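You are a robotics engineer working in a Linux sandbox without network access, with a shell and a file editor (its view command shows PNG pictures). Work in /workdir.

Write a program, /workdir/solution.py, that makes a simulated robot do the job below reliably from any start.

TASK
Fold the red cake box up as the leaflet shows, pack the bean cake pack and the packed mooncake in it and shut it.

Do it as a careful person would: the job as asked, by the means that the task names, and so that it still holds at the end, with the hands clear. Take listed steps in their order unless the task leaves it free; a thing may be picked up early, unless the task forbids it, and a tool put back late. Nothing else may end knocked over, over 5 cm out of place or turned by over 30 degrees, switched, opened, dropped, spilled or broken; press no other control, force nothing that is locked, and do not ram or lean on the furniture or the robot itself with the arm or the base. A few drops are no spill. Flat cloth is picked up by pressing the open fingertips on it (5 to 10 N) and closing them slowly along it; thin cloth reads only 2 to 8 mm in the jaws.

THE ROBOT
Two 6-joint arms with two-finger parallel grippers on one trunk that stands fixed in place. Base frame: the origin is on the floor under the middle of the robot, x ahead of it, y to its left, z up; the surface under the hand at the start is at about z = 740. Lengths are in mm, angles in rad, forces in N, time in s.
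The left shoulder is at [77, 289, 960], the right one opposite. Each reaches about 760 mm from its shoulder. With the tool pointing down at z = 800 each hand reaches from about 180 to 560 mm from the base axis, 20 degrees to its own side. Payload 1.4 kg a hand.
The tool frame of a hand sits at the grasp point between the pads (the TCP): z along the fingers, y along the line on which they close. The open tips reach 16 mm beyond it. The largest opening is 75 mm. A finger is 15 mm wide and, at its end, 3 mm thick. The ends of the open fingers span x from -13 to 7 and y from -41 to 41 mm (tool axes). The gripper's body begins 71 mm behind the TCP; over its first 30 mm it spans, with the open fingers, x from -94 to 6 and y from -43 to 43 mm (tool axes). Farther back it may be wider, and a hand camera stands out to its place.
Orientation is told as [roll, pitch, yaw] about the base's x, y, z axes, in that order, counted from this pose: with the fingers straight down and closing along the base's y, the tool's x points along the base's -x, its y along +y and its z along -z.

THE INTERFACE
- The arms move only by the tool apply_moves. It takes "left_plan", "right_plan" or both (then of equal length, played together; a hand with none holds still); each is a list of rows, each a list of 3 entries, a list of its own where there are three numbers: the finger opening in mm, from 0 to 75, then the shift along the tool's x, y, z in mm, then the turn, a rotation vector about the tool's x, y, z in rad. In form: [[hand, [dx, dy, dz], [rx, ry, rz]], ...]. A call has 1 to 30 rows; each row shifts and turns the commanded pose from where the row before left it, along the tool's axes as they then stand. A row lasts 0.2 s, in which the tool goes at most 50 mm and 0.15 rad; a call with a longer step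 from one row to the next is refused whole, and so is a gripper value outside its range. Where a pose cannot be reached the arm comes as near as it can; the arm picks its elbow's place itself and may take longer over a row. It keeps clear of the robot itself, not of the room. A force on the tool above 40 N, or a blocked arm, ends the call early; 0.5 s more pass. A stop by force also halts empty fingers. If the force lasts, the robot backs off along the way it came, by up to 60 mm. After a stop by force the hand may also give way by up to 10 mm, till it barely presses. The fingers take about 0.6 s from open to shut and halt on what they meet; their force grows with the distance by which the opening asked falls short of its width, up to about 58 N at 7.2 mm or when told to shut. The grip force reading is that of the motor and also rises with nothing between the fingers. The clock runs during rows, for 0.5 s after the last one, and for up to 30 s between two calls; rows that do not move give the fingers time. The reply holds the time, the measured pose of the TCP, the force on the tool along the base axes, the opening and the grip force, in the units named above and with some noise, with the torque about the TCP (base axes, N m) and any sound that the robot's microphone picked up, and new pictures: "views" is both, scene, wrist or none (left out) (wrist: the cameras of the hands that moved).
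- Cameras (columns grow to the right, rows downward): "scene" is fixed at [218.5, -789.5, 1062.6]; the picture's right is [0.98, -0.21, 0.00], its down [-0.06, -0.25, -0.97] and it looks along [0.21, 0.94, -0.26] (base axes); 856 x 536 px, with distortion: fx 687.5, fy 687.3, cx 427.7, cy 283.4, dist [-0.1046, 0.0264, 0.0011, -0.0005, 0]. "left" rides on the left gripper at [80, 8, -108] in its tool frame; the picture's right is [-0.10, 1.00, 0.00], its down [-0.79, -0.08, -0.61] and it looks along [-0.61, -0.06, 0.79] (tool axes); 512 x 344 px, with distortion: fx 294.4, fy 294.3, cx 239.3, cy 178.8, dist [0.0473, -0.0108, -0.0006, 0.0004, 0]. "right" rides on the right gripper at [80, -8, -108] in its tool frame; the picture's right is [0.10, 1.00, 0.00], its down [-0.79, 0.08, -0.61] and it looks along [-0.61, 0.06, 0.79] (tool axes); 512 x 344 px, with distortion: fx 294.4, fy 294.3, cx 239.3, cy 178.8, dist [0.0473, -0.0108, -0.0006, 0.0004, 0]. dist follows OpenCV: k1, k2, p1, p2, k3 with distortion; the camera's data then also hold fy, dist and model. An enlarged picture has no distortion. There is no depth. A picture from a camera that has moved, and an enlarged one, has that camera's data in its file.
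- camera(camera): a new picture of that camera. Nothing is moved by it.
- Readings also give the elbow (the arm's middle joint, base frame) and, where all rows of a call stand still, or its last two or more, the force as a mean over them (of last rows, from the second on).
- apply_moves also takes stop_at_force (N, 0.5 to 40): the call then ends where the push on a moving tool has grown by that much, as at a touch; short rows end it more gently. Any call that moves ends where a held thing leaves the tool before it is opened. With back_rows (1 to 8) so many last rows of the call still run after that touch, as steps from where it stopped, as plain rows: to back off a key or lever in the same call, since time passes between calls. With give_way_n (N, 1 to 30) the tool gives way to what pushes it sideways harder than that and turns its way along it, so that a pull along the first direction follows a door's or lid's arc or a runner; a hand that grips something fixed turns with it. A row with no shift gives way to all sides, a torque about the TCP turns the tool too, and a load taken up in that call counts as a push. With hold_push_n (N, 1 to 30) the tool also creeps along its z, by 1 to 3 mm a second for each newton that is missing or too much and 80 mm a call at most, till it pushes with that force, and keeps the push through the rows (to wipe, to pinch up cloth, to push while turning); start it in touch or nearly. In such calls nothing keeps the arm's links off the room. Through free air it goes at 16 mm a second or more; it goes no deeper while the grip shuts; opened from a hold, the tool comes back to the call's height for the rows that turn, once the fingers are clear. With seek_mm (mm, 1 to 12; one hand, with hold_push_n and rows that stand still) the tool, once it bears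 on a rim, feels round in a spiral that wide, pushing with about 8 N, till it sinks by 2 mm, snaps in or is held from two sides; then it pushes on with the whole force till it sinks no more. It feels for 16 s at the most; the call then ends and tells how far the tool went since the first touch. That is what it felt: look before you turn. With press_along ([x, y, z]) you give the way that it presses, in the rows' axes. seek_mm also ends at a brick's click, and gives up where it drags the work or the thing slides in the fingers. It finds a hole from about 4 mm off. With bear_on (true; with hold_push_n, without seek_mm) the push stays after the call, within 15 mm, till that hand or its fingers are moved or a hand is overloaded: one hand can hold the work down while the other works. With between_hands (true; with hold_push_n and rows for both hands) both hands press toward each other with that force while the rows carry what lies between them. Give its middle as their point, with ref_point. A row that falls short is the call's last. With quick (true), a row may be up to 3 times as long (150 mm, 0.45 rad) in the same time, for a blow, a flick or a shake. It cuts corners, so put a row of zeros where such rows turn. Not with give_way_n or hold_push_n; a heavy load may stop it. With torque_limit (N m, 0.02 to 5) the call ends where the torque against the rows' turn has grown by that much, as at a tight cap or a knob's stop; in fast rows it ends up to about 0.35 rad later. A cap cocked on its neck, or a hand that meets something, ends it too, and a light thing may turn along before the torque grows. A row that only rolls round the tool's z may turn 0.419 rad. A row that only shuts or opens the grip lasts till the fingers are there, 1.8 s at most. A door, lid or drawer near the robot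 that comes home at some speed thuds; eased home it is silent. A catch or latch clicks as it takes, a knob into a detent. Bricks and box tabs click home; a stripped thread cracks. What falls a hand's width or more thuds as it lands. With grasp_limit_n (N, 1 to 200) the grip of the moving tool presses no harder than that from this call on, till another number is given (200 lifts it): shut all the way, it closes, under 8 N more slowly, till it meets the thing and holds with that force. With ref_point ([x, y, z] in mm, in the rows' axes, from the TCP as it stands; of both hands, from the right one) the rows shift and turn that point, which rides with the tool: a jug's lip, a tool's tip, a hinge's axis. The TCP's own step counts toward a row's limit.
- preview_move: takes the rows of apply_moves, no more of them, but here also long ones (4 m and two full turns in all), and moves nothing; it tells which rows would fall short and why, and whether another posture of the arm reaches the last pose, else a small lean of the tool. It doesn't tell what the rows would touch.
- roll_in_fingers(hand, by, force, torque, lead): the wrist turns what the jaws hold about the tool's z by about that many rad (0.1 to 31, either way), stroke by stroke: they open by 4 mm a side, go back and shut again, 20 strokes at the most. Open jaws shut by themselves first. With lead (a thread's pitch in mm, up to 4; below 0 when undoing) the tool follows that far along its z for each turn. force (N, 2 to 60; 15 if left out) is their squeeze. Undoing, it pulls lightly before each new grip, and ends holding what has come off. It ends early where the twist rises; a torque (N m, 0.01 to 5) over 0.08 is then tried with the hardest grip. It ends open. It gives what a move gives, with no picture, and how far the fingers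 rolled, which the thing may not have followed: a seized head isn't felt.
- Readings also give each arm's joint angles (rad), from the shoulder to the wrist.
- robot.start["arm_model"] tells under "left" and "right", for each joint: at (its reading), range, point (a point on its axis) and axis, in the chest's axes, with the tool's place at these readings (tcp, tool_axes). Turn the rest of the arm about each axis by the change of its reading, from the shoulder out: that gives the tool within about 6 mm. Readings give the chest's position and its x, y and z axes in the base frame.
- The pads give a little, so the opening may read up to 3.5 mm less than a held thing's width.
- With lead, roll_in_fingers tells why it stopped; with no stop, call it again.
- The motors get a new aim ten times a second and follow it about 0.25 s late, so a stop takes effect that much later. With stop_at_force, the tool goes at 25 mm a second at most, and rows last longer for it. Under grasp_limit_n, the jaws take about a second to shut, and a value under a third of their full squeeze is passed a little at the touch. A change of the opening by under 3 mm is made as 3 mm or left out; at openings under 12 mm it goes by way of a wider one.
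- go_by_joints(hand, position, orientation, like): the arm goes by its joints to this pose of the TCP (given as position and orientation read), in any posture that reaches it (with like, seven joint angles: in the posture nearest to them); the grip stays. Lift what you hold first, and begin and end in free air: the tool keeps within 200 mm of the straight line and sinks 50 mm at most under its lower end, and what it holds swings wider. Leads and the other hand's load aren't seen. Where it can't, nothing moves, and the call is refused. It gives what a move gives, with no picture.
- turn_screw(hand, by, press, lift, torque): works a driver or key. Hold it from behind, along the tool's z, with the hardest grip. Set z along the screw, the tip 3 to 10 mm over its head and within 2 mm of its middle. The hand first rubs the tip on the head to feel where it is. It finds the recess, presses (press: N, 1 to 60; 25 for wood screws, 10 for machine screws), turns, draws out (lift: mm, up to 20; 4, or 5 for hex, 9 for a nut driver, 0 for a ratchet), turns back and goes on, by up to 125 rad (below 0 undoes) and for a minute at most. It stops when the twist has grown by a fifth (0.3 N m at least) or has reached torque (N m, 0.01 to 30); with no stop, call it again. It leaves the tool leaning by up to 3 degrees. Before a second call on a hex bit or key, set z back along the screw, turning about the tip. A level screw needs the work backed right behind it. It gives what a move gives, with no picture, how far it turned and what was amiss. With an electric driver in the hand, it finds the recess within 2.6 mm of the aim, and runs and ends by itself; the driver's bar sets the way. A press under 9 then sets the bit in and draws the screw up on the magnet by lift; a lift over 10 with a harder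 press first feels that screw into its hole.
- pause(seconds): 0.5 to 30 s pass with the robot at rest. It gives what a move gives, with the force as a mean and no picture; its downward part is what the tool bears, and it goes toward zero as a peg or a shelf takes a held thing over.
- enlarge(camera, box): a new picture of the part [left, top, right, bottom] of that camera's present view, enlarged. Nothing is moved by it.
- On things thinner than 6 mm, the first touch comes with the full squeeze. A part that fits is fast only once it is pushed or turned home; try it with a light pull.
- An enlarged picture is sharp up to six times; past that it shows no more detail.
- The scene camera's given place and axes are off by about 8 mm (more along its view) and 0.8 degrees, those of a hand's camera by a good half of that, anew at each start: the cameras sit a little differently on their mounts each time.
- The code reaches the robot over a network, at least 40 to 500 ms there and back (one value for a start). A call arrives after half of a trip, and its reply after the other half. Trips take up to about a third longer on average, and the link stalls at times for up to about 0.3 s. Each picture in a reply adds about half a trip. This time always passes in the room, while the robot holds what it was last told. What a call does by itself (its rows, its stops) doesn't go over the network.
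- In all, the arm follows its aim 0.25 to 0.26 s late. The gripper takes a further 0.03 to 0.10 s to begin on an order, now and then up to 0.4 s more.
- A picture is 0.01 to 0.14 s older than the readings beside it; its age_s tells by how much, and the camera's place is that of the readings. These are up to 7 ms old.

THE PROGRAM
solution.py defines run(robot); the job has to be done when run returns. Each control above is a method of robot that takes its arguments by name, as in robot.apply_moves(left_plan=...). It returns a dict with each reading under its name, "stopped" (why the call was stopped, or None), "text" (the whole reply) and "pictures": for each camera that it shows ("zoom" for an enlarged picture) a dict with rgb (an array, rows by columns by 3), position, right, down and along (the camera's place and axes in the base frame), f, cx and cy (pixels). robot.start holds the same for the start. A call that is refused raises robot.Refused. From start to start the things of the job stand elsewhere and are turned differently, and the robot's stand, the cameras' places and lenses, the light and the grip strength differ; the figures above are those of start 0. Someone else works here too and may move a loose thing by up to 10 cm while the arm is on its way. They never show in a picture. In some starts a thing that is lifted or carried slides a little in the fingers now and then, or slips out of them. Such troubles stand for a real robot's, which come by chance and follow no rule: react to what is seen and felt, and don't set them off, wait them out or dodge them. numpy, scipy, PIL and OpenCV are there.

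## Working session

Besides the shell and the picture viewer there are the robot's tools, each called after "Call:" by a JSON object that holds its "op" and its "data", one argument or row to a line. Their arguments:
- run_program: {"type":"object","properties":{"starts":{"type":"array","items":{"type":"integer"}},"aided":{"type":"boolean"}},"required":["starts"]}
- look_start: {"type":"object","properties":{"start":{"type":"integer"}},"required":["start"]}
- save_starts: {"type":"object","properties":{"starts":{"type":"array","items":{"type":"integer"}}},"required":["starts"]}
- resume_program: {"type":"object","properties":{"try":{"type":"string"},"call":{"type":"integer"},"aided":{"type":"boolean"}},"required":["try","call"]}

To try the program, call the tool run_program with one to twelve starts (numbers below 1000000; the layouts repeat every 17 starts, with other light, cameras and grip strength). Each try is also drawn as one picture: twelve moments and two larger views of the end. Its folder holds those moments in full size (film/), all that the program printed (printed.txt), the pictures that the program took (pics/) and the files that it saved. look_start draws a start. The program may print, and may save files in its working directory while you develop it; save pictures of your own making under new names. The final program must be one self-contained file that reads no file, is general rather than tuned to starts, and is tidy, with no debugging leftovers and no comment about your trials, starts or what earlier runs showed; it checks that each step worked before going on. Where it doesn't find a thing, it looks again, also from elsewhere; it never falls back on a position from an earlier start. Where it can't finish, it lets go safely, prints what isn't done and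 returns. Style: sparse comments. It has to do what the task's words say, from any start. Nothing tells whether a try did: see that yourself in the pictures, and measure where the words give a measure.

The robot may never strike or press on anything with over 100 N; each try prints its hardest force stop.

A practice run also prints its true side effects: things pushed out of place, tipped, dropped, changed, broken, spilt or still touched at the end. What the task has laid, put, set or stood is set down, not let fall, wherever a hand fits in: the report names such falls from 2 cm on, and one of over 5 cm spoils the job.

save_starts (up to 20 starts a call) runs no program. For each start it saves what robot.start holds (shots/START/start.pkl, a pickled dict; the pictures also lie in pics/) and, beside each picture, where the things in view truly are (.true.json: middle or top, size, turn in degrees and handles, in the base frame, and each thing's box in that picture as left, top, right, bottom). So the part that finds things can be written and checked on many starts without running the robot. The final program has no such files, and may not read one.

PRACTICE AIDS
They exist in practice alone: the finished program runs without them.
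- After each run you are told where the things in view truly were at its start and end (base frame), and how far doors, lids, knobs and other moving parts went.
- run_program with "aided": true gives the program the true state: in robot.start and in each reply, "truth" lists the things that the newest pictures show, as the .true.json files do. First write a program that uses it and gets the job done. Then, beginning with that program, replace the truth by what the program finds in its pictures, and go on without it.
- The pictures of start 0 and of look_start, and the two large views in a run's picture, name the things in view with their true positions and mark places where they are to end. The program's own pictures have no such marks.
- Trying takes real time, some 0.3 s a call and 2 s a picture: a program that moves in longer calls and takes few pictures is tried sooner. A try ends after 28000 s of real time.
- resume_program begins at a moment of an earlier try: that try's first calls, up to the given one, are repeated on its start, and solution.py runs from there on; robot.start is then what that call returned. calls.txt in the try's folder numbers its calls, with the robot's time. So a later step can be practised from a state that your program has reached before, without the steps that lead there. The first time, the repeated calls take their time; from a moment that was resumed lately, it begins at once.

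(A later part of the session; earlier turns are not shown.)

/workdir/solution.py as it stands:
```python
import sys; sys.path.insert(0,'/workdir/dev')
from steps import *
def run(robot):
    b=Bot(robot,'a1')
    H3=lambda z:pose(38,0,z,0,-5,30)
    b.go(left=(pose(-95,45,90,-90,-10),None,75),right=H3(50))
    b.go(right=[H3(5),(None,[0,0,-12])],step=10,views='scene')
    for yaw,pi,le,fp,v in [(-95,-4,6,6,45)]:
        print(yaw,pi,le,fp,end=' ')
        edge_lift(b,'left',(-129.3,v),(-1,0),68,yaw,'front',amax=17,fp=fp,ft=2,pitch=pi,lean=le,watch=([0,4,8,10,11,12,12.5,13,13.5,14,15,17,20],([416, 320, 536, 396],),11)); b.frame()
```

View /tmp/a.png

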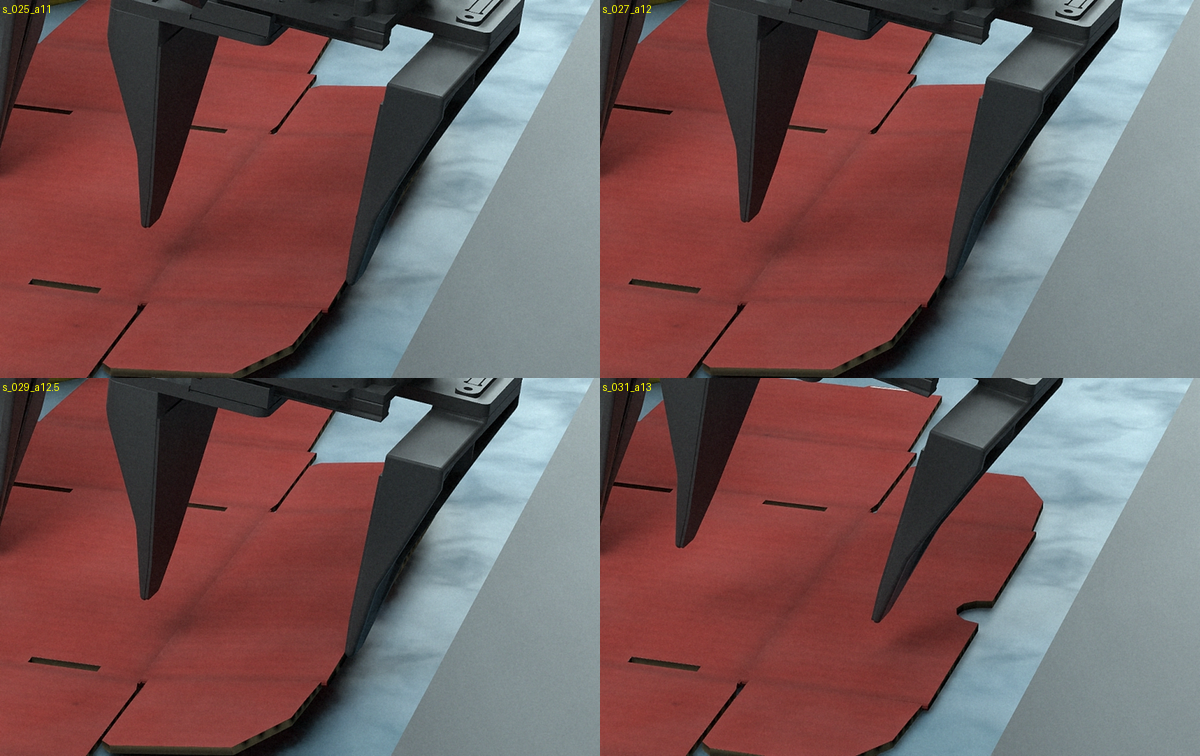

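```bash
cd /workdir; ls dev runs; wc -l dev/*.py
```

```text
dev:
__pycache__
base0.py
base1.py
base2.py
boxm.py
cam0.py
exp_lid.py
exp_lift.py
exp_main.py
fit_outline.py
kin.py
mock.py
sheet.py
st_a1.pkl
st_a2.pkl
st_d0.pkl
st_d3.pkl
st_e1.pkl
steps.py

runs:
002_start1
003_start0
004_start0
005_start0
006_start0
007_start0
008_start0
009_start0
010_start0
011_start0
012_start0
013_start0
014_start0
015_start0
016_start0
017_start0
018_start0
019_start3
020_start3
021_start3
022_start3
023_start3
024_start11
025_start11
026_start11
027_start11
028_start11
029_start11
030_start11
031_start11
032_start11
033_start11
034_start11
035_start11
036_start11
037_start11
038_start11
   27 dev/base0.py
   37 dev/base1.py
  102 dev/base2.py
   56 dev/boxm.py
   18 dev/cam0.py
   20 dev/exp_lid.py
   22 dev/exp_lift.py
   11 dev/exp_main.py
   53 dev/fit_outline.py
   41 dev/kin.py
   74 dev/mock.py
   13 dev/sheet.py
   89 dev/steps.py
  563 total
```

```bash
cd /workdir; cat dev/base2.py; cat dev/steps.py
```

```text
import numpy as np, pickle
from kin import *
from boxm import *
from PIL import Image
np.set_printoptions(precision=1,suppress=True,linewidth=200)
H=('left','right'); MOCK=False
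KP=np.array([80,80,80,10,10,10.])
UP=np.array([5,10,8,7,8,6])*1e-3; DN=np.array([5,16,6,10,7,7])*1e-3
TIP=np.array([-1.,0,16])
class Short(Exception): pass
def lerp(A,B,t): return T(A[:3,:3]@rv(t*logR(A[:3,:3].T@B[:3,:3])),A[:3,3]+t*(B[:3,3]-A[:3,3]))
def pose(x,y,z,yaw=0,pitch=0,roll=0):
    return T(rpy2R(np.radians([roll,pitch,yaw])),[x,y,z])
TT=T(np.eye(3),TIP); TTi=np.linalg.inv(TT)
class Bot:
    """poses are those of the fingertip, in the frame s.B"""
    def __init__(s,robot,state=None):
        s.r=robot; s.last=robot.start; s.log=[]; s.n=0; s.ang={}; s.heard=[]; s.skip=set()
        if state:
            s.__dict__.update(pickle.load(open(f'/workdir/dev/st_{state}.pkl','rb'))); return
        s.K={h:Kin(robot.start,h) for h in H}
        s.B=np.eye(4); s.off={h:np.zeros(3) for h in H}
        s.cmd={h:s.meas(h) for h in H}; s.op={h:75 for h in H}
        s.qd={h:s.q(h) for h in H}; s.lead={h:np.zeros(6) for h in H}; s.F={h:np.zeros(3) for h in H}
    def save(s,name):
        if MOCK: return
        s.last={k:v for k,v in s.last.items() if k!='pictures'}
        pickle.dump({k:v for k,v in s.__dict__.items() if k not in('r','log')},open(f'/workdir/dev/st_{name}.pkl','wb')); print('saved',name,'call',s.n)
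    def meas(s,h): return T(rpy2R(s.last[h+'_orientation']),s.last[h+'_position'])
    def tobox(s,h,M):
        M=np.linalg.inv(s.B)@M@TT; M[:3,3]+=s.off[h]; return M
    def tip(s,h): return s.tobox(h,s.meas(h))
    def want(s,h): return s.tobox(h,s.K[h].fk(s.qd[h]))
    def q(s,h): return s.K[h].ik(s.meas(h),np.array(s.last[h+'_joint angles'])[IDX])[0]
    def felt(s,h):
        q=s.q(h);qc=s.K[h].ik(s.cmd[h],q)[0];J=s.K[h].fk(q,True)[1][:3]/1000
        w=1/(KP*(UP+DN)/2)
        return s.B[:3,:3].T@np.linalg.lstsq(J.T*w[:,None],w*KP*(qc-q),rcond=None)[0]
    def run(s,paths,views=None,**kw):
        plans={};ends={}
        for h,P in paths.items():
            K=s.K[h];q=s.qd[h];A=s.cmd[h];rows=[];E=[]
            for M,F,op,An in P:
                M=M.copy();M[:3,3]-=s.off[h]
                qn,e=K.ik(s.B@M@TTi,q)
                if e>1 or (qn<K.rng[:,0]).any() or (qn>K.rng[:,1]).any(): raise Short(f'{h} ik {e:.1f} {np.round(qn*100)} at {M[:3,3]}')
                if MOCK: MOCK(K,qn,op,s.B,An,h)
                s.lead[h]=np.clip(s.lead[h]+3*(qn-q),-DN,UP);q=qn
                N,J,_=K.fk(q,True);Fw=s.B[:3,:3]@F
                tau=J.T@np.r_[Fw/1000,np.cross(N[:3,:3]@TIP,Fw)/1000]
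                C=K.fk(q+s.lead[h]+tau/KP)
                rows.append([float(op),(A[:3,:3].T@(C[:3,3]-A[:3,3])).tolist(),logR(A[:3,:3].T@C[:3,:3]).tolist()]);A=C;E.append(C)
            s.qd[h]=q;s.F[h]=np.array(F,float);s.op[h]=op;plans[h]=rows;ends[h]=E
        n=len(rows)
        for i in range(0,n,30):
            k=dict(kw)
            if views and i+30>=n: k['views']=views
            s.last=s.r.apply_moves(**{h+'_plan':p[i:i+30] for h,p in plans.items()},**k); s.n+=1
            for h in plans: s.cmd[h]=ends[h][min(n,i+30)-1]
            s.log.append(({h:s.cmd[h].copy() for h in H},s.last))
            s.heard+=[l for l in s.last['text'].split('\n') if 'sound' in l or 'hear' in l or 'click' in l]
            bad=[f'{k}: {v}' for k,v in s.last.items() if 'out of reach' in k]+([s.last['stopped']] if s.last['stopped'] else [])
            if bad: raise Short(bad)
        if MOCK:
            for h in H:
                M=s.K[h].fk(s.qd[h]);s.last={**s.last,h+'_position':M[:3,3].tolist(),h+'_orientation':R2rpy(M[:3,:3]).tolist()}
        return s.last
    def go(s,step=25,rstep=0.09,views=None,kw={},smooth=False,**ways):
        """ways: hand -> list of pose | (pose,F) | (pose,F,opening)"""
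        W={}
        for h,L in ways.items():
            if not isinstance(L,list): L=[L]
            cur=(s.want(h),s.F[h],s.op[h],dict(s.ang));W[h]=[cur]
            for w in L:
                w=w if isinstance(w,tuple) else (w,)
                cur=(w[0] if w[0] is not None else cur[0],np.array(w[1],float) if len(w)>1 and w[1] is not None else np.zeros(3),w[2] if len(w)>2 and w[2] is not None else cur[2],{**cur[3],**w[3]} if len(w)>3 else cur[3]);W[h].append(cur)
        m=max(len(w) for w in W.values());paths={h:[] for h in W}
        for h in W: W[h]+=[W[h][-1]]*(m-len(W[h]))
        for i in range(1,m):
            n=1
            for h in W:
                a,b=W[h][i-1],W[h][i]
                n=max(n,int(np.ceil(np.linalg.norm(a[0][:3,3]-b[0][:3,3])/step)),int(np.ceil(np.linalg.norm(logR(a[0][:3,:3].T@b[0][:3,:3]))/rstep)),int(np.ceil(np.linalg.norm(a[1]-b[1])/2)))
            for h in W:
                a,b=W[h][i-1],W[h][i]
                paths[h]+=[(lerp(a[0],b[0],t),a[1]+t*(b[1]-a[1]),a[2]+t*(b[2]-a[2]) if smooth else b[2],{k:a[3].get(k,0)+t*(v-a[3].get(k,0)) for k,v in b[3].items()}) for t in np.arange(1,n+1)/n]
        for h in W: s.ang.update({k:v for k,v in W[h][-1][3].items() if v!=W[h][0][3].get(k)})
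        return s.run(paths,views,**kw)
    def truth(s,name):
        for t in s.last.get('truth',[]):
            if t['name']==name: return t
    def frame(s):
        t=s.truth('red cake box'); s.B=T(rv([0,0,np.radians(t['yaw']+90)]),t['centre'][:2]+[740])
    def tell(s,tag,*hands):
        A={TRUTH[t['name'][13:]]:t['now'] for t in s.last.get('truth',[]) if 'now' in t}
        if not MOCK: s.ang.update(A)
        t=s.truth('red cake box')
        print(s.n,tag,*[f'{h[0]}{s.tip(h)[:3,3].round()} F{s.felt(h)}' for h in hands],t and (*[round(x) for x in t['centre'][:2]],round(t['yaw']+90),t['tilt']),' '.join(f'{k}:{round(v)}' for k,v in sorted(A.items()) if abs(v)>=2),*s.heard); s.heard=[]
    def snap(s,name,box=None,cam='scene'):
        r=s.r.enlarge(camera=cam,box=box) if box else s.r.camera(camera=cam); s.n+=1
        s.last={**s.last,**r}
        Image.fromarray(r['pictures']['zoom' if box else cam]['rgb']).save(f's_{s.n:03d}_{name}.png')
from base2 import *
import base2
UPV=np.array([0,0,1.])
def cs(a): return np.cos(np.radians(a)),np.sin(np.radians(a))
def work(b,h,L,N=12,k=.5,**kw):
    """h moves along L while the other hand holds the box down and pushes back"""
    g='left' if h=='right' else 'right';L=[w if isinstance(w,tuple) else (w,None) for w in L]
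    b.go(**{h:L,g:[(None,-N*UPV-(0 if w[1] is None else k*np.array(w[1])*[1,1,0])) for w in L]},**kw)
def look(b,tag='',mock=None):
    b.last={**b.last,**b.r.camera(camera='scene')};b.n+=1
    if base2.MOCK:
        if mock is not None: b.B=T(np.eye(3),[*mock,740])
    else: b.frame()
    b.tell(tag)
def edge_lift(b,h,p,out,L,yaw,name,amax=50,fp=6,ft=2,lean=8,pitch=0,op=75,leave=True,watch=None):
    out=np.array([*out,0.]);P=np.array([*p,0.]);s=np.sign(out@[-np.sin(np.radians(yaw)),np.cos(np.radians(yaw)),0])
    O=T(np.eye(3),[0,-op/2*s,0]);Oi=np.linalg.inv(O);R=rod(np.cross(out,UPV),np.radians(-lean))@pose(0,0,0,yaw,pitch)[:3,:3]
    def at(r,z): return T(R,P+r*out+z*UPV)@O
    def now(): q=(b.tip(h)@Oi)[:3,3]-P;return np.array([q@out,q[2]])
    b.go(**{h:[(at(10,50),None,op),at(9,12)]})
    b.go(**{h:[at(8,3),(at(8,0),-3*UPV)]},step=6);z0=now()[1];print(name,'down',now(),end=' ')
    work(b,h,[(at(-3,z0),-3*UPV-3*out),(None,-3*UPV-7*out)],step=4);r0,z1=now();print('edge',now(),end=' ')
    def arc(a,d=0):
        c,sn=cs(a);return at(r0-L+(L+d)*c,z1+(L+d)*sn),-fp*(c*out+sn*UPV)+min(a/19,1)*ft*(c*UPV-sn*out),None,{name:a}
    if watch:
        for a in watch[0]:
            work(b,h,[arc(a)],step=4,N=15,k=.6);r,z=now();t=b.truth('red cake box front wall');c=b.truth('red cake box');print(f"\n  {a}: {t and t['now']} r{r-r0:.1f} z{z-z1:.1f} F{b.felt(h)} R{b.last[h+'_force']} {c['centre'][0]},{c['yaw']}",end='')
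            if len(watch)>1 and a>=watch[2]: b.snap(f'a{a}',*watch[1])
            if r<r0-15: break
        work(b,h,[arc(a,5)[0],arc(a,18)[0]]);print()
        return
    work(b,h,[arc(a) for a in np.linspace(0,amax,int(amax/6)+2)],step=8);b.tell('lifted',h)
    if leave: work(b,h,[arc(amax,5)[0],arc(amax,18)[0],(at(r0+12,z1+(L+18)*cs(amax)[1]),None,None,{name:amax*.4})],step=10)
def lid_arc(a,r=135,v=55,F=1.2):
    c,s=cs(a);return pose(61.5+r*c,v,r*s,0,0,np.interp(a,[40,80,130,170],[-58,-45,-45,-30])),np.array([-s,0,c])*F,None,{'back':a+4}
def raise_lid(b):
    H1=lambda z:pose(195,-45,z,0,-10,45)
    b.go(left=(pose(198,110,70,0,-12),None,75),right=(H1(40),None,0))
    b.go(right=[H1(4),(None,[0,0,-12])],step=10,views='scene')
    edge_lift(b,'left',(198,133),(0,1),56,0,'lwing',pitch=-12)
    HOLD=lambda z:pose(25,-20,z,90,-30)
    W=lambda v,z,r=-58:pose(198,v,z,0,0,r)
    b.go(right=[H1(10),H1(50),HOLD(50)],left=[(W(170,70,-30),None,0),W(160,40),W(150,15)])
    b.go(right=[HOLD(6),(None,[0,0,-12])],left=[W(140,6),W(135,5)],step=10);b.tell('ready','left')
    b.ang['lwing']=50
    work(b,'left',[(W(100,5),[0,-1,0]),(W(80,8),[0,-2,0]),(W(55,14),[0,-3,0])],k=1.3,step=8);b.tell('under','left')
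    b.go(left=[lid_arc(a) for a in range(10,81,10)],step=12);b.tell('up','left')
    b.go(left=[lid_arc(a,F=0)[:3]+({'back':max(a+4,35)},) for a in(60,40,25)]+[lid_arc(25,v=160)[0],pose(120,200,130,0,0,-30)]);b.tell('rest')
    return HOLD
def slide(b,h,M,d,F=8):
    d=np.array([*d,0.]);f=d/np.linalg.norm(d)*F*.5-F*UPV;N=T(np.eye(3),d)@M
    b.go(**{h:[(M,-F*UPV),(M,f),(N,f),(N,-F*UPV),N,T(np.eye(3),50*UPV)@N]},step=12)
def front_wall(b):
    H3=lambda z:pose(33,-10,z,0,-5,30)
    b.go(left=(pose(-95,45,90,-90,-10),None,75),right=H3(50))
    b.go(right=[H3(5),(None,[0,0,-12])],step=10,views='scene')
    edge_lift(b,'left',(-129.3,45),(-1,0),68,-90,'front',amax=65,fp=7,ft=2.5,pitch=-10);b.tell('set')
    a0=b.ang['front']
    def arc(a,F=2.5):
        c,s=cs(a);k=np.interp(a,[70,100],[20,0]);r=np.interp(a,[70,100],[68,52]);F*=a>a0+5
        return pose(-61.5-r*c-5*s,45,max(r*s-k,6)+1.5-4*min(c,0),-90,-25),np.array([s,0,c])*F,0,{'front':max(a,a0)}
    P=arc(a0)[0];S=lambda du,dz:T(np.eye(3),[du,0,dz])@P
    b.go(left=[(None,None,0),None,None,S(-15,50),S(-15,0)]);work(b,'left',[arc(a) for a in np.arange(a0,91,10)],step=8);b.tell(90,'left')
    work(b,'left',[arc(a,3.5) for a in np.arange(100,131,10)],step=8);b.tell(130,'left')
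    work(b,'left',[arc(a,5) for a in(138,145)],step=8);b.tell(145,'left')
    work(b,'left',[arc(a,0) for a in(130,110,90,78)]+[arc(66,0)[0],pose(-95,45,100,-90,-25)],step=12);b.tell('rest','left')
    b.go(right=[H3(6),H3(100)])
def overfold_back(b):
    H2=lambda z:pose(0,-150,z,0,0,25)
    a0=b.ang['back']-12;b.ang['lwing']=50
    hold=lambda w:w[:1]+(None,None,{'back':max(w[3]['back'],a0+12)})
    b.go(right=H2(100),left=pose(100,200,130,0,0,-40))
    b.go(right=[H2(50),H2(6),(None,[0,0,-12])],left=[hold(lid_arc(a0,115,v)) for v in(160,100,55)],views='scene')
    rr=lambda a:np.interp(a,[60,90,110,140],[115,125,125,90])
    b.go(left=[lid_arc(a,rr(a)) for a in np.arange(a0+12,121,10)],step=12);b.tell(120,'left')
    b.go(left=[lid_arc(130,rr(130),F=2),lid_arc(140,90,F=4),lid_arc(145,90,F=4)],step=12);b.tell(145,'left')
    b.go(left=[lid_arc(a,90,F=0)[:3]+({'back':max(78,a+4)},) for a in np.arange(135,64,-10)]+[lid_arc(65,90,170)[0]],step=15);b.ang['lwing']=26;b.tell('rest','left')
    b.go(right=[H2(6),H2(100)])
def ear(b,h,s,f,emax=145):
    """s: +1 left, -1 right; f: +1 back, -1 front"""
    n=('l' if s>0 else 'r')+('be' if f>0 else 'fe');w='back' if f>0 else 'front';a=b.ang.get(w,78)
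    def arc(e,d=5,F=0,r=45,dz=0):
        p=pt({w:a,n:e},n,f*(61.5+30),s*(85+r),-d);nn=frames({w:a,n:e})[n][:3,2]
        t=np.interp(e,[60,130],[0,1]);o=(s*(60+15*t),25-5*t,-s*(30+2*t)) if f>0 else (-90*s,-35,0)
        return pose(*(p+dz*UPV),*o),nn*F,0,{n:max(e,0)}
    b.go(**{h:[arc(0,20,r=90,dz=60),arc(0,20,r=90),arc(0,18)]},views='scene')
    b.go(**{h:[arc(e,F=1.2) for e in range(0,91,15)]},step=10);b.tell(n+' 90',h)
    b.go(**{h:[arc(e,F=1.5) for e in range(105,emax,15)]+[arc(emax,F=2.5)]},step=10);b.tell(n,h)
    b.go(**{h:[arc(e) for e in range(130,69,-15)]+[arc(70,25)[0],arc(70,40,dz=70)[0]]},step=15);b.tell('rest',h)
```

```bash
cd /workdir; cat dev/boxm.py; cat dev/mock.py; cat dev/exp_main.py; cat dev/kin.py
```

```text
import numpy as np
from kin import *
def rect(u0,u1,v0,v1): return [(u0,v0),(u1,v0),(u1,v1),(u0,v1)]
def mirror(P,su=1,sv=1): return [(u*su,v*sv) for u,v in P]
EAR=[(64.5,85),(127,85),(124.5,115),(111,140),(67.5,140),(64.5,137)]
WING=[(131,77),(243,77),(218,133),(180,133),(165,124),(150,112),(138,98),(132,86)]
TUCK=[(249.5,-72),(290,-72),(299.5,-69),(307,-62),(309.5,-52),(309.5,52),(307,62),(299.5,69),(290,72),(249.5,72)]
# name: parent, point on hinge (u,v), outward direction, outline in the flat blank
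PAN={'base':(None,None,None,rect(-61.5,61.5,-88.2,88.2)),
 'front':('base',(-61.5,0),(-1,0),rect(-129.3,-61.5,-85,85)),
 'back':('base',(61.5,0),(1,0),rect(61.5,129.6,-85,85)),
 'lid':('back',(129.6,0),(1,0),rect(129.6,249.5,-77,77)),
 'tuck':('lid',(249.5,0),(1,0),TUCK)}
for _n,_s in (('l',1),('r',-1)):
    PAN[_n+'fe']=('front',(0,85*_s),(0,_s),mirror(EAR,-1,_s))
    PAN[_n+'be']=('back',(0,85*_s),(0,_s),mirror(EAR,1,_s))
    PAN[_n+'wing']=('lid',(0,77*_s),(0,_s),mirror(WING,1,_s))
    PAN[_n+'out']=('base',(0,88.2*_s),(0,_s),mirror(rect(-62.7,62.7,88.2,156.3),1,_s))
    PAN[_n+'top']=(_n+'out',(0,156.3*_s),(0,_s),mirror(rect(-60,60,156.3,163.1),1,_s))
    PAN[_n+'in']=(_n+'top',(0,163.1*_s),(0,_s),mirror([(-58.5,163.1),(58.5,163.1),(55.5,227.5),(-55.5,227.5)],1,_s))
TRUTH={'front wall':'front','back wall':'back','lid':'lid','tuck flap':'tuck'}
for _n,_w in (('l','left'),('r','right')):
    TRUTH.update({_w+' front ear':_n+'fe',_w+' back ear':_n+'be',_w+' lid wing':_n+'wing',_w+' outer wall':_n+'out',_w+' wall top':_n+'top',_w+' inner wall':_n+'in'})
def frames(A):
    """flat-blank coordinates (mid plane z=0) -> box frame"""
    F={'base':T(np.eye(3),[0,0,1.5])}
    for n,(par,p,d,_) in PAN.items():
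        if par:
            R=rod(np.array([d[1],-d[0],0.]),np.radians(A.get(n,0)));p=np.array([*p,0.])
            F[n]=F[par]@T(R,p-R@p)
    return F
def pt(A,n,u,v,w=0): return (frames(A)[n]@[u,v,w,1])[:3]
def sdist(P,poly):
    poly=np.array(poly,float);a=poly;b=np.roll(poly,-1,0);e=b-a
    d=P[:,None,:2]-a;t=np.clip((d*e).sum(2)/(e*e).sum(1),0,1);r=np.linalg.norm(d-t[...,None]*e,axis=2).min(1)
    c=e[:,0]*d[...,1]-e[:,1]*d[...,0];ins=(c>=0).all(1)|(c<=0).all(1)
    return np.hypot(np.where(ins,0,r),P[:,2])-1.5
def hand(op):
    """tool-frame points: part -> (points, radius)"""
    f=[]
    for h in np.arange(0,76,4):
        t=3+.2*h if h<20 else 7+(h-20)*.35; x0=-7-.37*h if h<16 else -13-(h-16)*1.3
        for x in np.linspace(x0,6,int((6-x0)/5)+2):
            for y in (0,t/2,t):
                f+=[(x,s*(op/2+y),16-h) for s in (1,-1)]
    f=np.array(f);g=np.mgrid[-94:7:6.25,-43:44:7.16,-101:-70:7.5].reshape(3,-1).T
    return dict(tip=(f[f[:,2]>-5],0),fing=(f[f[:,2]<=-5],0),body=(g,0),cam=(np.array([[80.,0,-108]]),20),stick=(np.linspace([6,0,-100],[75,0,-115],10),7),
       j6=(np.linspace([-44,0,-110],[-44,0,-240],14),32))
def clear(K,q,op,B,A):
    M,J,P=K.fk(q,True);M=np.linalg.inv(B)@M;H={k:(p@M[:3,:3].T+M[:3,3],r) for k,(p,r) in hand(op).items()}
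    Bi=np.linalg.inv(B);w=(M@[-44,0,-166,1])[:3];ax=Bi[:3,:3]@J[3:,4];ax=ax*np.sign(ax@(w-(Bi@[*P[0],1])[:3]))
    H['j5']=(np.linspace(w,w+60*ax,6),32);F=frames(A);o={}
    for k,(p,r) in H.items():
        o[k,'table']=p[:,2].min()-r
        for n,f in F.items(): o[k,n]=sdist((p-f[:3,3])@f[:3,:3],PAN[n][3]).min()-r
    return o
"""python3 dev/mock.py START [state]: kinematic dry run of solution.py with a crude body / hand-hand check"""
import sys,os,pickle,json,glob,runpy,traceback; sys.path.insert(0,'/workdir/dev')
from kin import *
import base2
def handpts(op):
    P=[((80,0,-108),25),((45,0,-95),10)]
    for y in (-1,1):
        for x in (0,-44,-88): P+=[((x,y*37,-77),7),((x,y*37,-96),7)]
        P+=[((0,y*(op/2+2),14),3),((0,y*(op/2+6),-25),8),((-40,y*(op/2+6),-25),8)]
    P+=[((-44,0,-130),32),((-44,0,-180),32)]
    return np.array([p for p,r in P],float),np.array([r for p,r in P],float)
def parts(K,q,op):
    M,J,P=K.fk(q,True);A=J[3:].T
    tp=lambda L:np.array(L,float)@M[:3,:3].T+M[:3,3]
    seg=lambda a,b,n=6:a+np.linspace(0,1,n)[:,None]*(b-a)
    w=tp([[-44,0,-166]])[0]
    return dict(cam=(tp([[80,0,-108]]),25),stick=(tp([[55,0,-98],[30,0,-92]]),12),body=(tp([[x,y,z] for x in(0,-44,-88) for y in(-37,0,37) for z in(-77,-96)]),15),
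      fing=(tp([[x,y*op/2,z] for x,z in((0,14),(0,-25),(-40,-25)) for y in(-1,1)]),10),j6=(seg(tp([[-44,0,-110]])[0],w,4),36),
      j5=(seg(w,w+A[4]*np.sign(A[4]@(w-P[0]))*60,4),45),j4=(seg(w,P[3],4),42),fore=(seg(P[3],P[2],12),46))
WARN={}
class Mock:
    class Refused(Exception): pass
    def __init__(s,n,state):
        s.start=pickle.load(open(f'/workdir/shots/{n}/start.pkl','rb'));s.K={h:Kin(s.start,h) for h in base2.H}
        tr={}
        for f in glob.glob(f'/workdir/shots/{n}/pics/*.true.json'):
            j=json.load(open(f))
            for t in (j if isinstance(j,list) else j.get('things',j)): tr[t['name']]=t
        s.start['truth']=list(tr.values());s.L=dict(s.start)
        s.cmd={h:T(rpy2R(s.L[h+'_orientation']),s.L[h+'_position']) for h in base2.H}
        if state:
            d=pickle.load(open(f'/workdir/dev/st_{state}.pkl','rb'));s.L={**s.L,**d['last']};s.cmd=d['cmd'];s.start=s.L
        s.op={h:s.L[h+'_opening'] for h in base2.H};s.n=0;s.t=0;s.q={h:np.array(s.L[h+'_joint angles'])[IDX] for h in base2.H}
    def apply_moves(s,left_plan=None,right_plan=None,**kw):
        s.n+=1;warn={}
        for i in range(len(left_plan or right_plan)):
            s.t+=.2
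            for h,p in (('left',left_plan),('right',right_plan)):
                if p:
                    assert np.linalg.norm(p[i][1])<=50 and np.linalg.norm(p[i][2])<=.15,('row too long',h,p[i])
                    s.cmd[h]=s.cmd[h]@T(rv(p[i][2]),p[i][1]);s.op[h]=p[i][0]
            W={}
            for h in base2.H:
                P,r=handpts(s.op[h]);P=P@s.cmd[h][:3,:3].T+s.cmd[h][:3,3];W[h]=P,r
                d=(np.hypot(np.maximum(P[:,0]-166,0),np.maximum(P[:,2]-835,0))-r).min()
                if d<3: warn[h+' body']=min(d,warn.get(h+' body',9))
            for h in base2.H: s.q[h]=s.K[h].ik(s.cmd[h],s.q[h],6)[0]
            a,b=[parts(s.K[h],s.q[h],s.op[h]) for h in base2.H]
            d,m,n=min((np.linalg.norm(a[m][0][:,None]-b[n][0],axis=2).min()-a[m][1]-b[n][1],m,n) for m in a for n in b)
            if d<5: warn[m+'-'+n]=min(d,warn.get(m+'-'+n,99))
        s.L=dict(s.L,stopped=None,text='');s.t+=.5
        for h in base2.H:
            q,e=s.K[h].ik(s.cmd[h],np.array(s.L[h+'_joint angles'])[IDX]);j=np.zeros(7);j[IDX]=q
            if e>1: warn[h+' cmd reach']=e
            s.L.update({h+'_position':s.cmd[h][:3,3].tolist(),h+'_orientation':R2rpy(s.cmd[h][:3,:3]).tolist(),h+'_joint angles':j.tolist(),h+'_opening':s.op[h]})
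        key=where()
        for k,v in warn.items(): WARN[key,k]=min(WARN.get((key,k),999),round(v))
        return s.L
    def pause(s,seconds): return s.L
    def camera(s,camera): return dict(s.L,pictures={camera:{'rgb':np.zeros((9,9,3),np.uint8)}})
    def enlarge(s,camera,box): return {'pictures':{'zoom':{'rgb':np.zeros((9,9,3),np.uint8)}}}
def where(): return ' '.join(f'{f.name[:6]}:{f.lineno}' for f in traceback.extract_stack() if 'solution' in f.filename or 'steps' in f.filename)
def check(K,q,op,B,A,h):
    for (a,n),d in base2.clear(K,q,op,B,A).items():
        if d<(-2.5 if a=='tip' else 1 if a=='fing' else 6): k=(where(),f'{h[0]} {a}-{n}');WARN[k]=min(WARN.get(k,99),round(d))
os.makedirs('/tmp/mock',exist_ok=True);os.chdir('/tmp/mock');base2.MOCK=check
m=Mock(int(sys.argv[1]),sys.argv[2] if len(sys.argv)>2 else None)
sys.stdout=open('/tmp/mock/out.txt','w')
try: runpy.run_path('/workdir/solution.py')['run'](m)
except Exception as e: print('FAIL',[f'{os.path.basename(f.filename)}:{f.lineno}' for f in traceback.extract_tb(e.__traceback__)[3:]],repr(e),file=sys.stderr)
G={}
for (w,k),v in WARN.items(): G.setdefault(w,[]).append(f'{k} {v}')
for w,L in G.items(): print('!!',w,'|',', '.join(L),file=sys.stderr)
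print('calls',m.n,'time',round(m.t),file=sys.stderr)
import sys; sys.path.insert(0,'/workdir/dev')
from steps import *
def run(robot):
    b=Bot(robot); b.frame()
    HOLD=raise_lid(b)
    slide(b,'right',HOLD(3),(100,0)); look(b,'slid',(372,0)); b.save('a1')
    front_wall(b); look(b,'front'); b.snap('front'); b.save('a2')
    overfold_back(b); look(b,'over'); b.snap('back'); b.save('a3')
    H4=lambda z:pose(0,-30,z,90,-30)
    b.go(right=[pose(0,-150,110,90,-30),H4(60)],left=pose(60,220,110,60,25,-30));b.go(right=[H4(5),(None,[0,0,-12])])
    ear(b,'left',1,1); b.go(left=[pose(0,170,130,0,0,-20),pose(-80,180,110,-90,-35)]); ear(b,'left',1,-1); look(b,'ears'); b.snap('ears'); b.save('a4')
import numpy as np
from scipy.spatial.transform import Rotation as Rot
R0=np.diag([-1.,1,-1])
IDX=[0,1,3,4,5,6]
def rpy2R(o): return Rot.from_euler('xyz',o).as_matrix()@R0
def R2rpy(R): return Rot.from_matrix(R@R0).as_euler('xyz')
def rv(v): return Rot.from_rotvec(v).as_matrix()
def logR(R): return Rot.from_matrix(R).as_rotvec()
def T(R,p):
    M=np.eye(4);M[:3,:3]=R;M[:3,3]=p;return M
def rod(a,t):
    K=np.array([[0,-a[2],a[1]],[a[2],0,-a[0]],[-a[1],a[0],0]])
    return np.eye(3)+np.sin(t)*K+(1-np.cos(t))*K@K
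class Kin:
    def __init__(s,start,h):
        m=start['arm_model'][h]
        C=np.array(start['chest axes']).T; c=np.array(start['chest position'])
        s.q0=np.array(m['at'])[IDX]; s.rng=np.array(m['range'])[IDX]
        s.pt=np.array(m['point'])[IDX]@C.T+c
        ax=np.array(m['axis'])[IDX]@C.T; s.ax=ax/np.linalg.norm(ax,axis=1)[:,None]
        s.T0=T(Rot.from_matrix(C@np.array(m['tool_axes']).T).as_matrix(),C@m['tcp']+c)
    def fk(s,q,jac=False):
        R=np.eye(3);p=np.zeros(3);A=[];P=[]
        for i in range(6):
            A.append(R@s.ax[i]);P.append(R@s.pt[i]+p)
            r=rod(s.ax[i],q[i]-s.q0[i])
            p=p+R@(s.pt[i]-r@s.pt[i]);R=R@r
        M=T(R,p)@s.T0
        if not jac: return M
        A=np.array(A);P=np.array(P)
        return M,np.vstack([np.cross(A,M[:3,3]-P).T,A.T]),P
    def ik(s,M,q,n=30):
        q=np.array(q,float)
        for _ in range(n):
            N,J,_p=s.fk(q,True)
            e=np.r_[M[:3,3]-N[:3,3],200*logR(M[:3,:3]@N[:3,:3].T)]
            if np.abs(e).max()<1e-3: break
            J[3:]*=200
            d=np.linalg.solve(J.T@J+4*np.eye(6),J.T@e)
            q+=d*min(1,0.4/np.abs(d).max())
        return q,np.linalg.norm(e)
```

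View /workdir/start0/pics/000_scene.png

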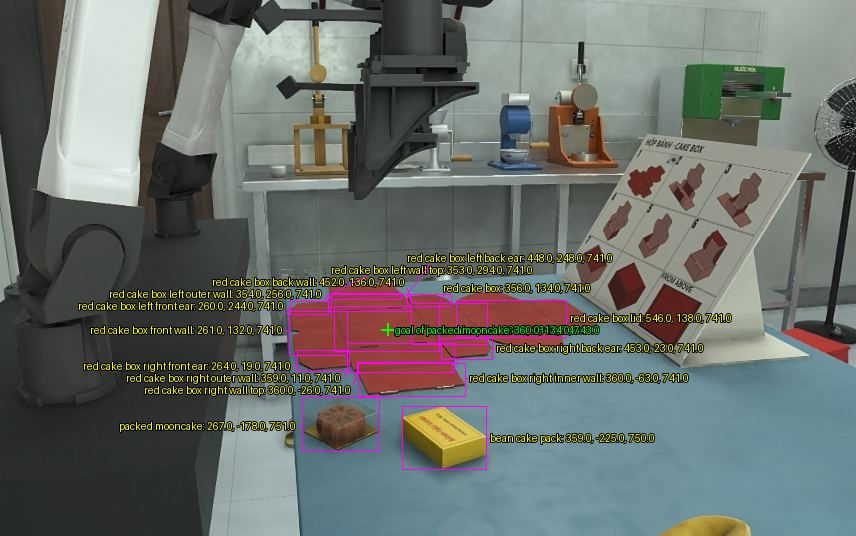

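```bash
cd /workdir; ls; ls runs/038_start11 runs/034_start11 shots/11 shots/11/pics; cat shots/11/pics/*scene*.true.json | head -150 | tr -d '\n ' | head -c 4000; cat dev/sheet.py; cat dev/cam0.py
```

```text
dev
pics
runs
shots
solution.py
start0
runs/034_start11:
calls.txt
film
film.png
pics
printed.txt
solution.py

runs/038_start11:
calls.txt
film
film.png
pics
printed.txt
s_025_a11.png
s_027_a12.png
s_029_a12.5.png
s_031_a13.png
solution.py

shots/11:
pics
start.pkl

shots/11/pics:
000_left.json
000_left.png
000_left.true.json
000_right.json
000_right.png
000_right.true.json
000_scene.json
000_scene.png
000_scene.true.json
{"time_s":0.0,"things":[{"name":"redcakebox","centre":[298.0,-2.0,741.0],"size":[176.0,123.0,3.0],"yaw":-90.0,"tilt":0,"foot_top_z":[740.0,743.0],"box":[419,343,507,386]},{"name":"beancakepack","centre":[460.0,-225.0,750.0],"size":[75.0,48.0,20.0],"yaw":-129.0,"tilt":0,"foot_top_z":[740.0,760.0],"box":[401,304,440,324]},{"name":"redcakeboxinside","top":[302.0,-2.0,743.0],"size":[132.0,96.0],"yaw":-90.0},{"name":"packedmooncake","centre":[354.0,-341.0,751.0],"size":[55.0,55.0,22.0],"yaw":140.0,"tilt":0,"foot_top_z":[740.0,762.0],"box":[464,295,496,312]},{"name":"redcakeboxleftinnerwall","centre":[296.0,195.0,741.0],"handles":[[296.0,221.0,741.0]],"moves":"turns","axis":[1.0,0.01,0.0],"pivot":[296.0,161.0,741.0],"now":0.0,"shut_open":[90.0,0.0],"box":[394,395,475,424]},{"name":"redcakeboxrightinnerwall","centre":[299.0,-198.0,741.0],"handles":[[299.0,-224.0,741.0]],"moves":"turns","axis":[-1.0,-0.01,0.0],"pivot":[299.0,-165.0,741.0],"now":0.0,"shut_open":[90.0,0.0],"box":[458,321,518,337]},{"name":"redcakeboxrightwalltop","centre":[299.0,-161.0,741.0],"moves":"turns","axis":[-1.0,-0.01,0.0],"pivot":[299.0,-158.0,741.0],"now":0.0,"shut_open":[90.0,0.0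],"box":[457,331,513,337]},{"name":"redcakeboxleftwalltop","centre":[296.0,158.0,741.0],"moves":"turns","axis":[1.0,0.01,0.0],"pivot":[296.0,155.0,741.0],"now":0.0,"shut_open":[90.0,0.0],"box":[406,393,476,405]},{"name":"redcakeboxrightouterwall","centre":[298.0,-124.0,741.0],"moves":"turns","axis":[-1.0,-0.01,0.0],"pivot":[298.0,-90.0,741.0],"now":0.0,"shut_open":[90.0,0.0],"box":[447,332,515,351]},{"name":"redcakeboxrightbackear","centre":[393.0,-113.0,741.0],"handles":[[389.0,-135.0,741.0]],"moves":"turns","axis":[-1.0,-0.01,0.0],"pivot":[394.0,-86.0,741.0],"now":0.0,"shut_open":[90.0,0.0],"box":[414,331,452,344]},{"name":"redcakeboxleftouterwall","centre":[297.0,121.0,741.0],"moves":"turns","axis":[1.0,0.01,0.0],"pivot":[297.0,87.0,741.0],"now":0.0,"shut_open":[90.0,0.0],"box":[404,377,487,405]},{"name":"redcakeboxrightfrontear","centre":[204.0,-115.0,741.0],"handles":[[208.0,-137.0,741.0]],"moves":"turns","axis":[-1.0,-0.01,0.0],"pivot":[202.0,-87.0,741.0],"now":-0.0,"shut_open":[90.0,0.0],"box":[510,341,524,352]},{"name":"redcakeboxleftbackear","centre":[391.0,112.0,741.0],"handles":[[387.0,133.0,741.0]],"moves":"turns","axis":[1.0,0.01,0.0],"pivot":[393.0,84.0,741.0],"now":0.0,"shut_open":[90.0,0.0],"box":[378,372,417,390]},{"name":"redcakeboxleftfrontear","centre":[202.0,110.0,741.0],"handles":[[206.0,132.0,741.0]],"moves":"turns","axis":[1.0,0.01,0.0],"pivot":[201.0,83.0,741.0],"now":-0.0,"shut_open":[90.0,0.0],"box":[482,386,500,402]},{"name":"redcakeboxrightlidwing","centre":[488.0,-103.0,741.0],"handles":[[501.0,-128.0,741.0]],"moves":"turns","axis":[-1.0,-0.01,0.0],"pivot":[486.0,-77.0,741.0],"now":0.0,"shut_open":[90.0,0.0],"box":[375,327,411,341]},{"name":"redcakeboxleftlidwing","centre":[487.0,102.0,741.0],"handles":[[499.0,128.0,741.0]],"moves":"turns","axis":[1.0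,0.01,0.0],"pivot":[485.0,77.0,741.0],"now":0.0,"shut_open":[90.0,0.0],"box":[323,362,383,381]}]}import sys,glob,os
from PIL import Image,ImageDraw
run=sorted(glob.glob('/workdir/runs/*'))[-1] if sys.argv[1]=='last' else glob.glob(f'/workdir/runs/{sys.argv[1]}*')[0]
pat=sys.argv[2] if len(sys.argv)>2 else 's_*.png'
nc=int(sys.argv[3]) if len(sys.argv)>3 else 3
fs=sorted(glob.glob(f'{run}/{pat}'))
if len(sys.argv)>4: fs=eval('fs['+sys.argv[4]+']')
if not fs: sys.exit('no pictures')
w=int(sys.argv[5]) if len(sys.argv)>5 else min(700,1500//nc);h=int(w*.63)
W=Image.new('RGB',(w*nc,h*((len(fs)+nc-1)//nc)))
for i,f in enumerate(fs):
    im=Image.open(f).convert('RGB').resize((w,h),Image.LANCZOS);ImageDraw.Draw(im).text((3,3),os.path.basename(f)[:-4],fill=(255,255,0));W.paste(im,((i%nc)*w,(i//nc)*h))
W.save('/tmp/a.png');print(run,len(fs))
import numpy as np, cv2
from kin import *
class Cam:
    def __init__(s,p):
        s.rgb=p['rgb']; R=np.array([p['right'],p['down'],p['along']]).T
        s.T=T(Rot.from_matrix(R).as_matrix(),p['position'])
        s.f=p['f'];s.fy=p.get('fy',p['f']);s.cx=p['cx'];s.cy=p['cy'];s.d=np.array(p.get('dist',np.zeros(5)),float)
    def proj(s,P,Tc=None):
        Tc=s.T if Tc is None else Tc
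        Q=(np.asarray(P,float)-Tc[:3,3])@Tc[:3,:3]
        z=np.maximum(Q[...,2],1e-3);x=Q[...,0]/z;y=Q[...,1]/z;r=np.minimum(x*x+y*y,2.0);k1,k2,p1,p2,k3=s.d
        g=1+k1*r+k2*r*r+k3*r**3
        return np.stack([s.f*(x*g+2*p1*x*y+p2*(r+2*x*x))+s.cx,s.fy*(y*g+p1*(r+2*y*y)+2*p2*x*y)+s.cy],-1)
def rect(c,B,Tc=None,sc=2.5,z=3,ur=(-150,330),vr=(-250,250)):
    u=np.arange(ur[1],ur[0],-1/sc);v=np.arange(vr[1],vr[0],-1/sc)
    U,V=np.meshgrid(u,v,indexing='ij');P=np.stack([U,V,U*0+z],-1)@B[:3,:3].T+B[:3,3]
    m=c.proj(P,Tc).astype(np.float32)
    return cv2.remap(c.rgb,m[...,0],m[...,1],cv2.INTER_CUBIC)
```

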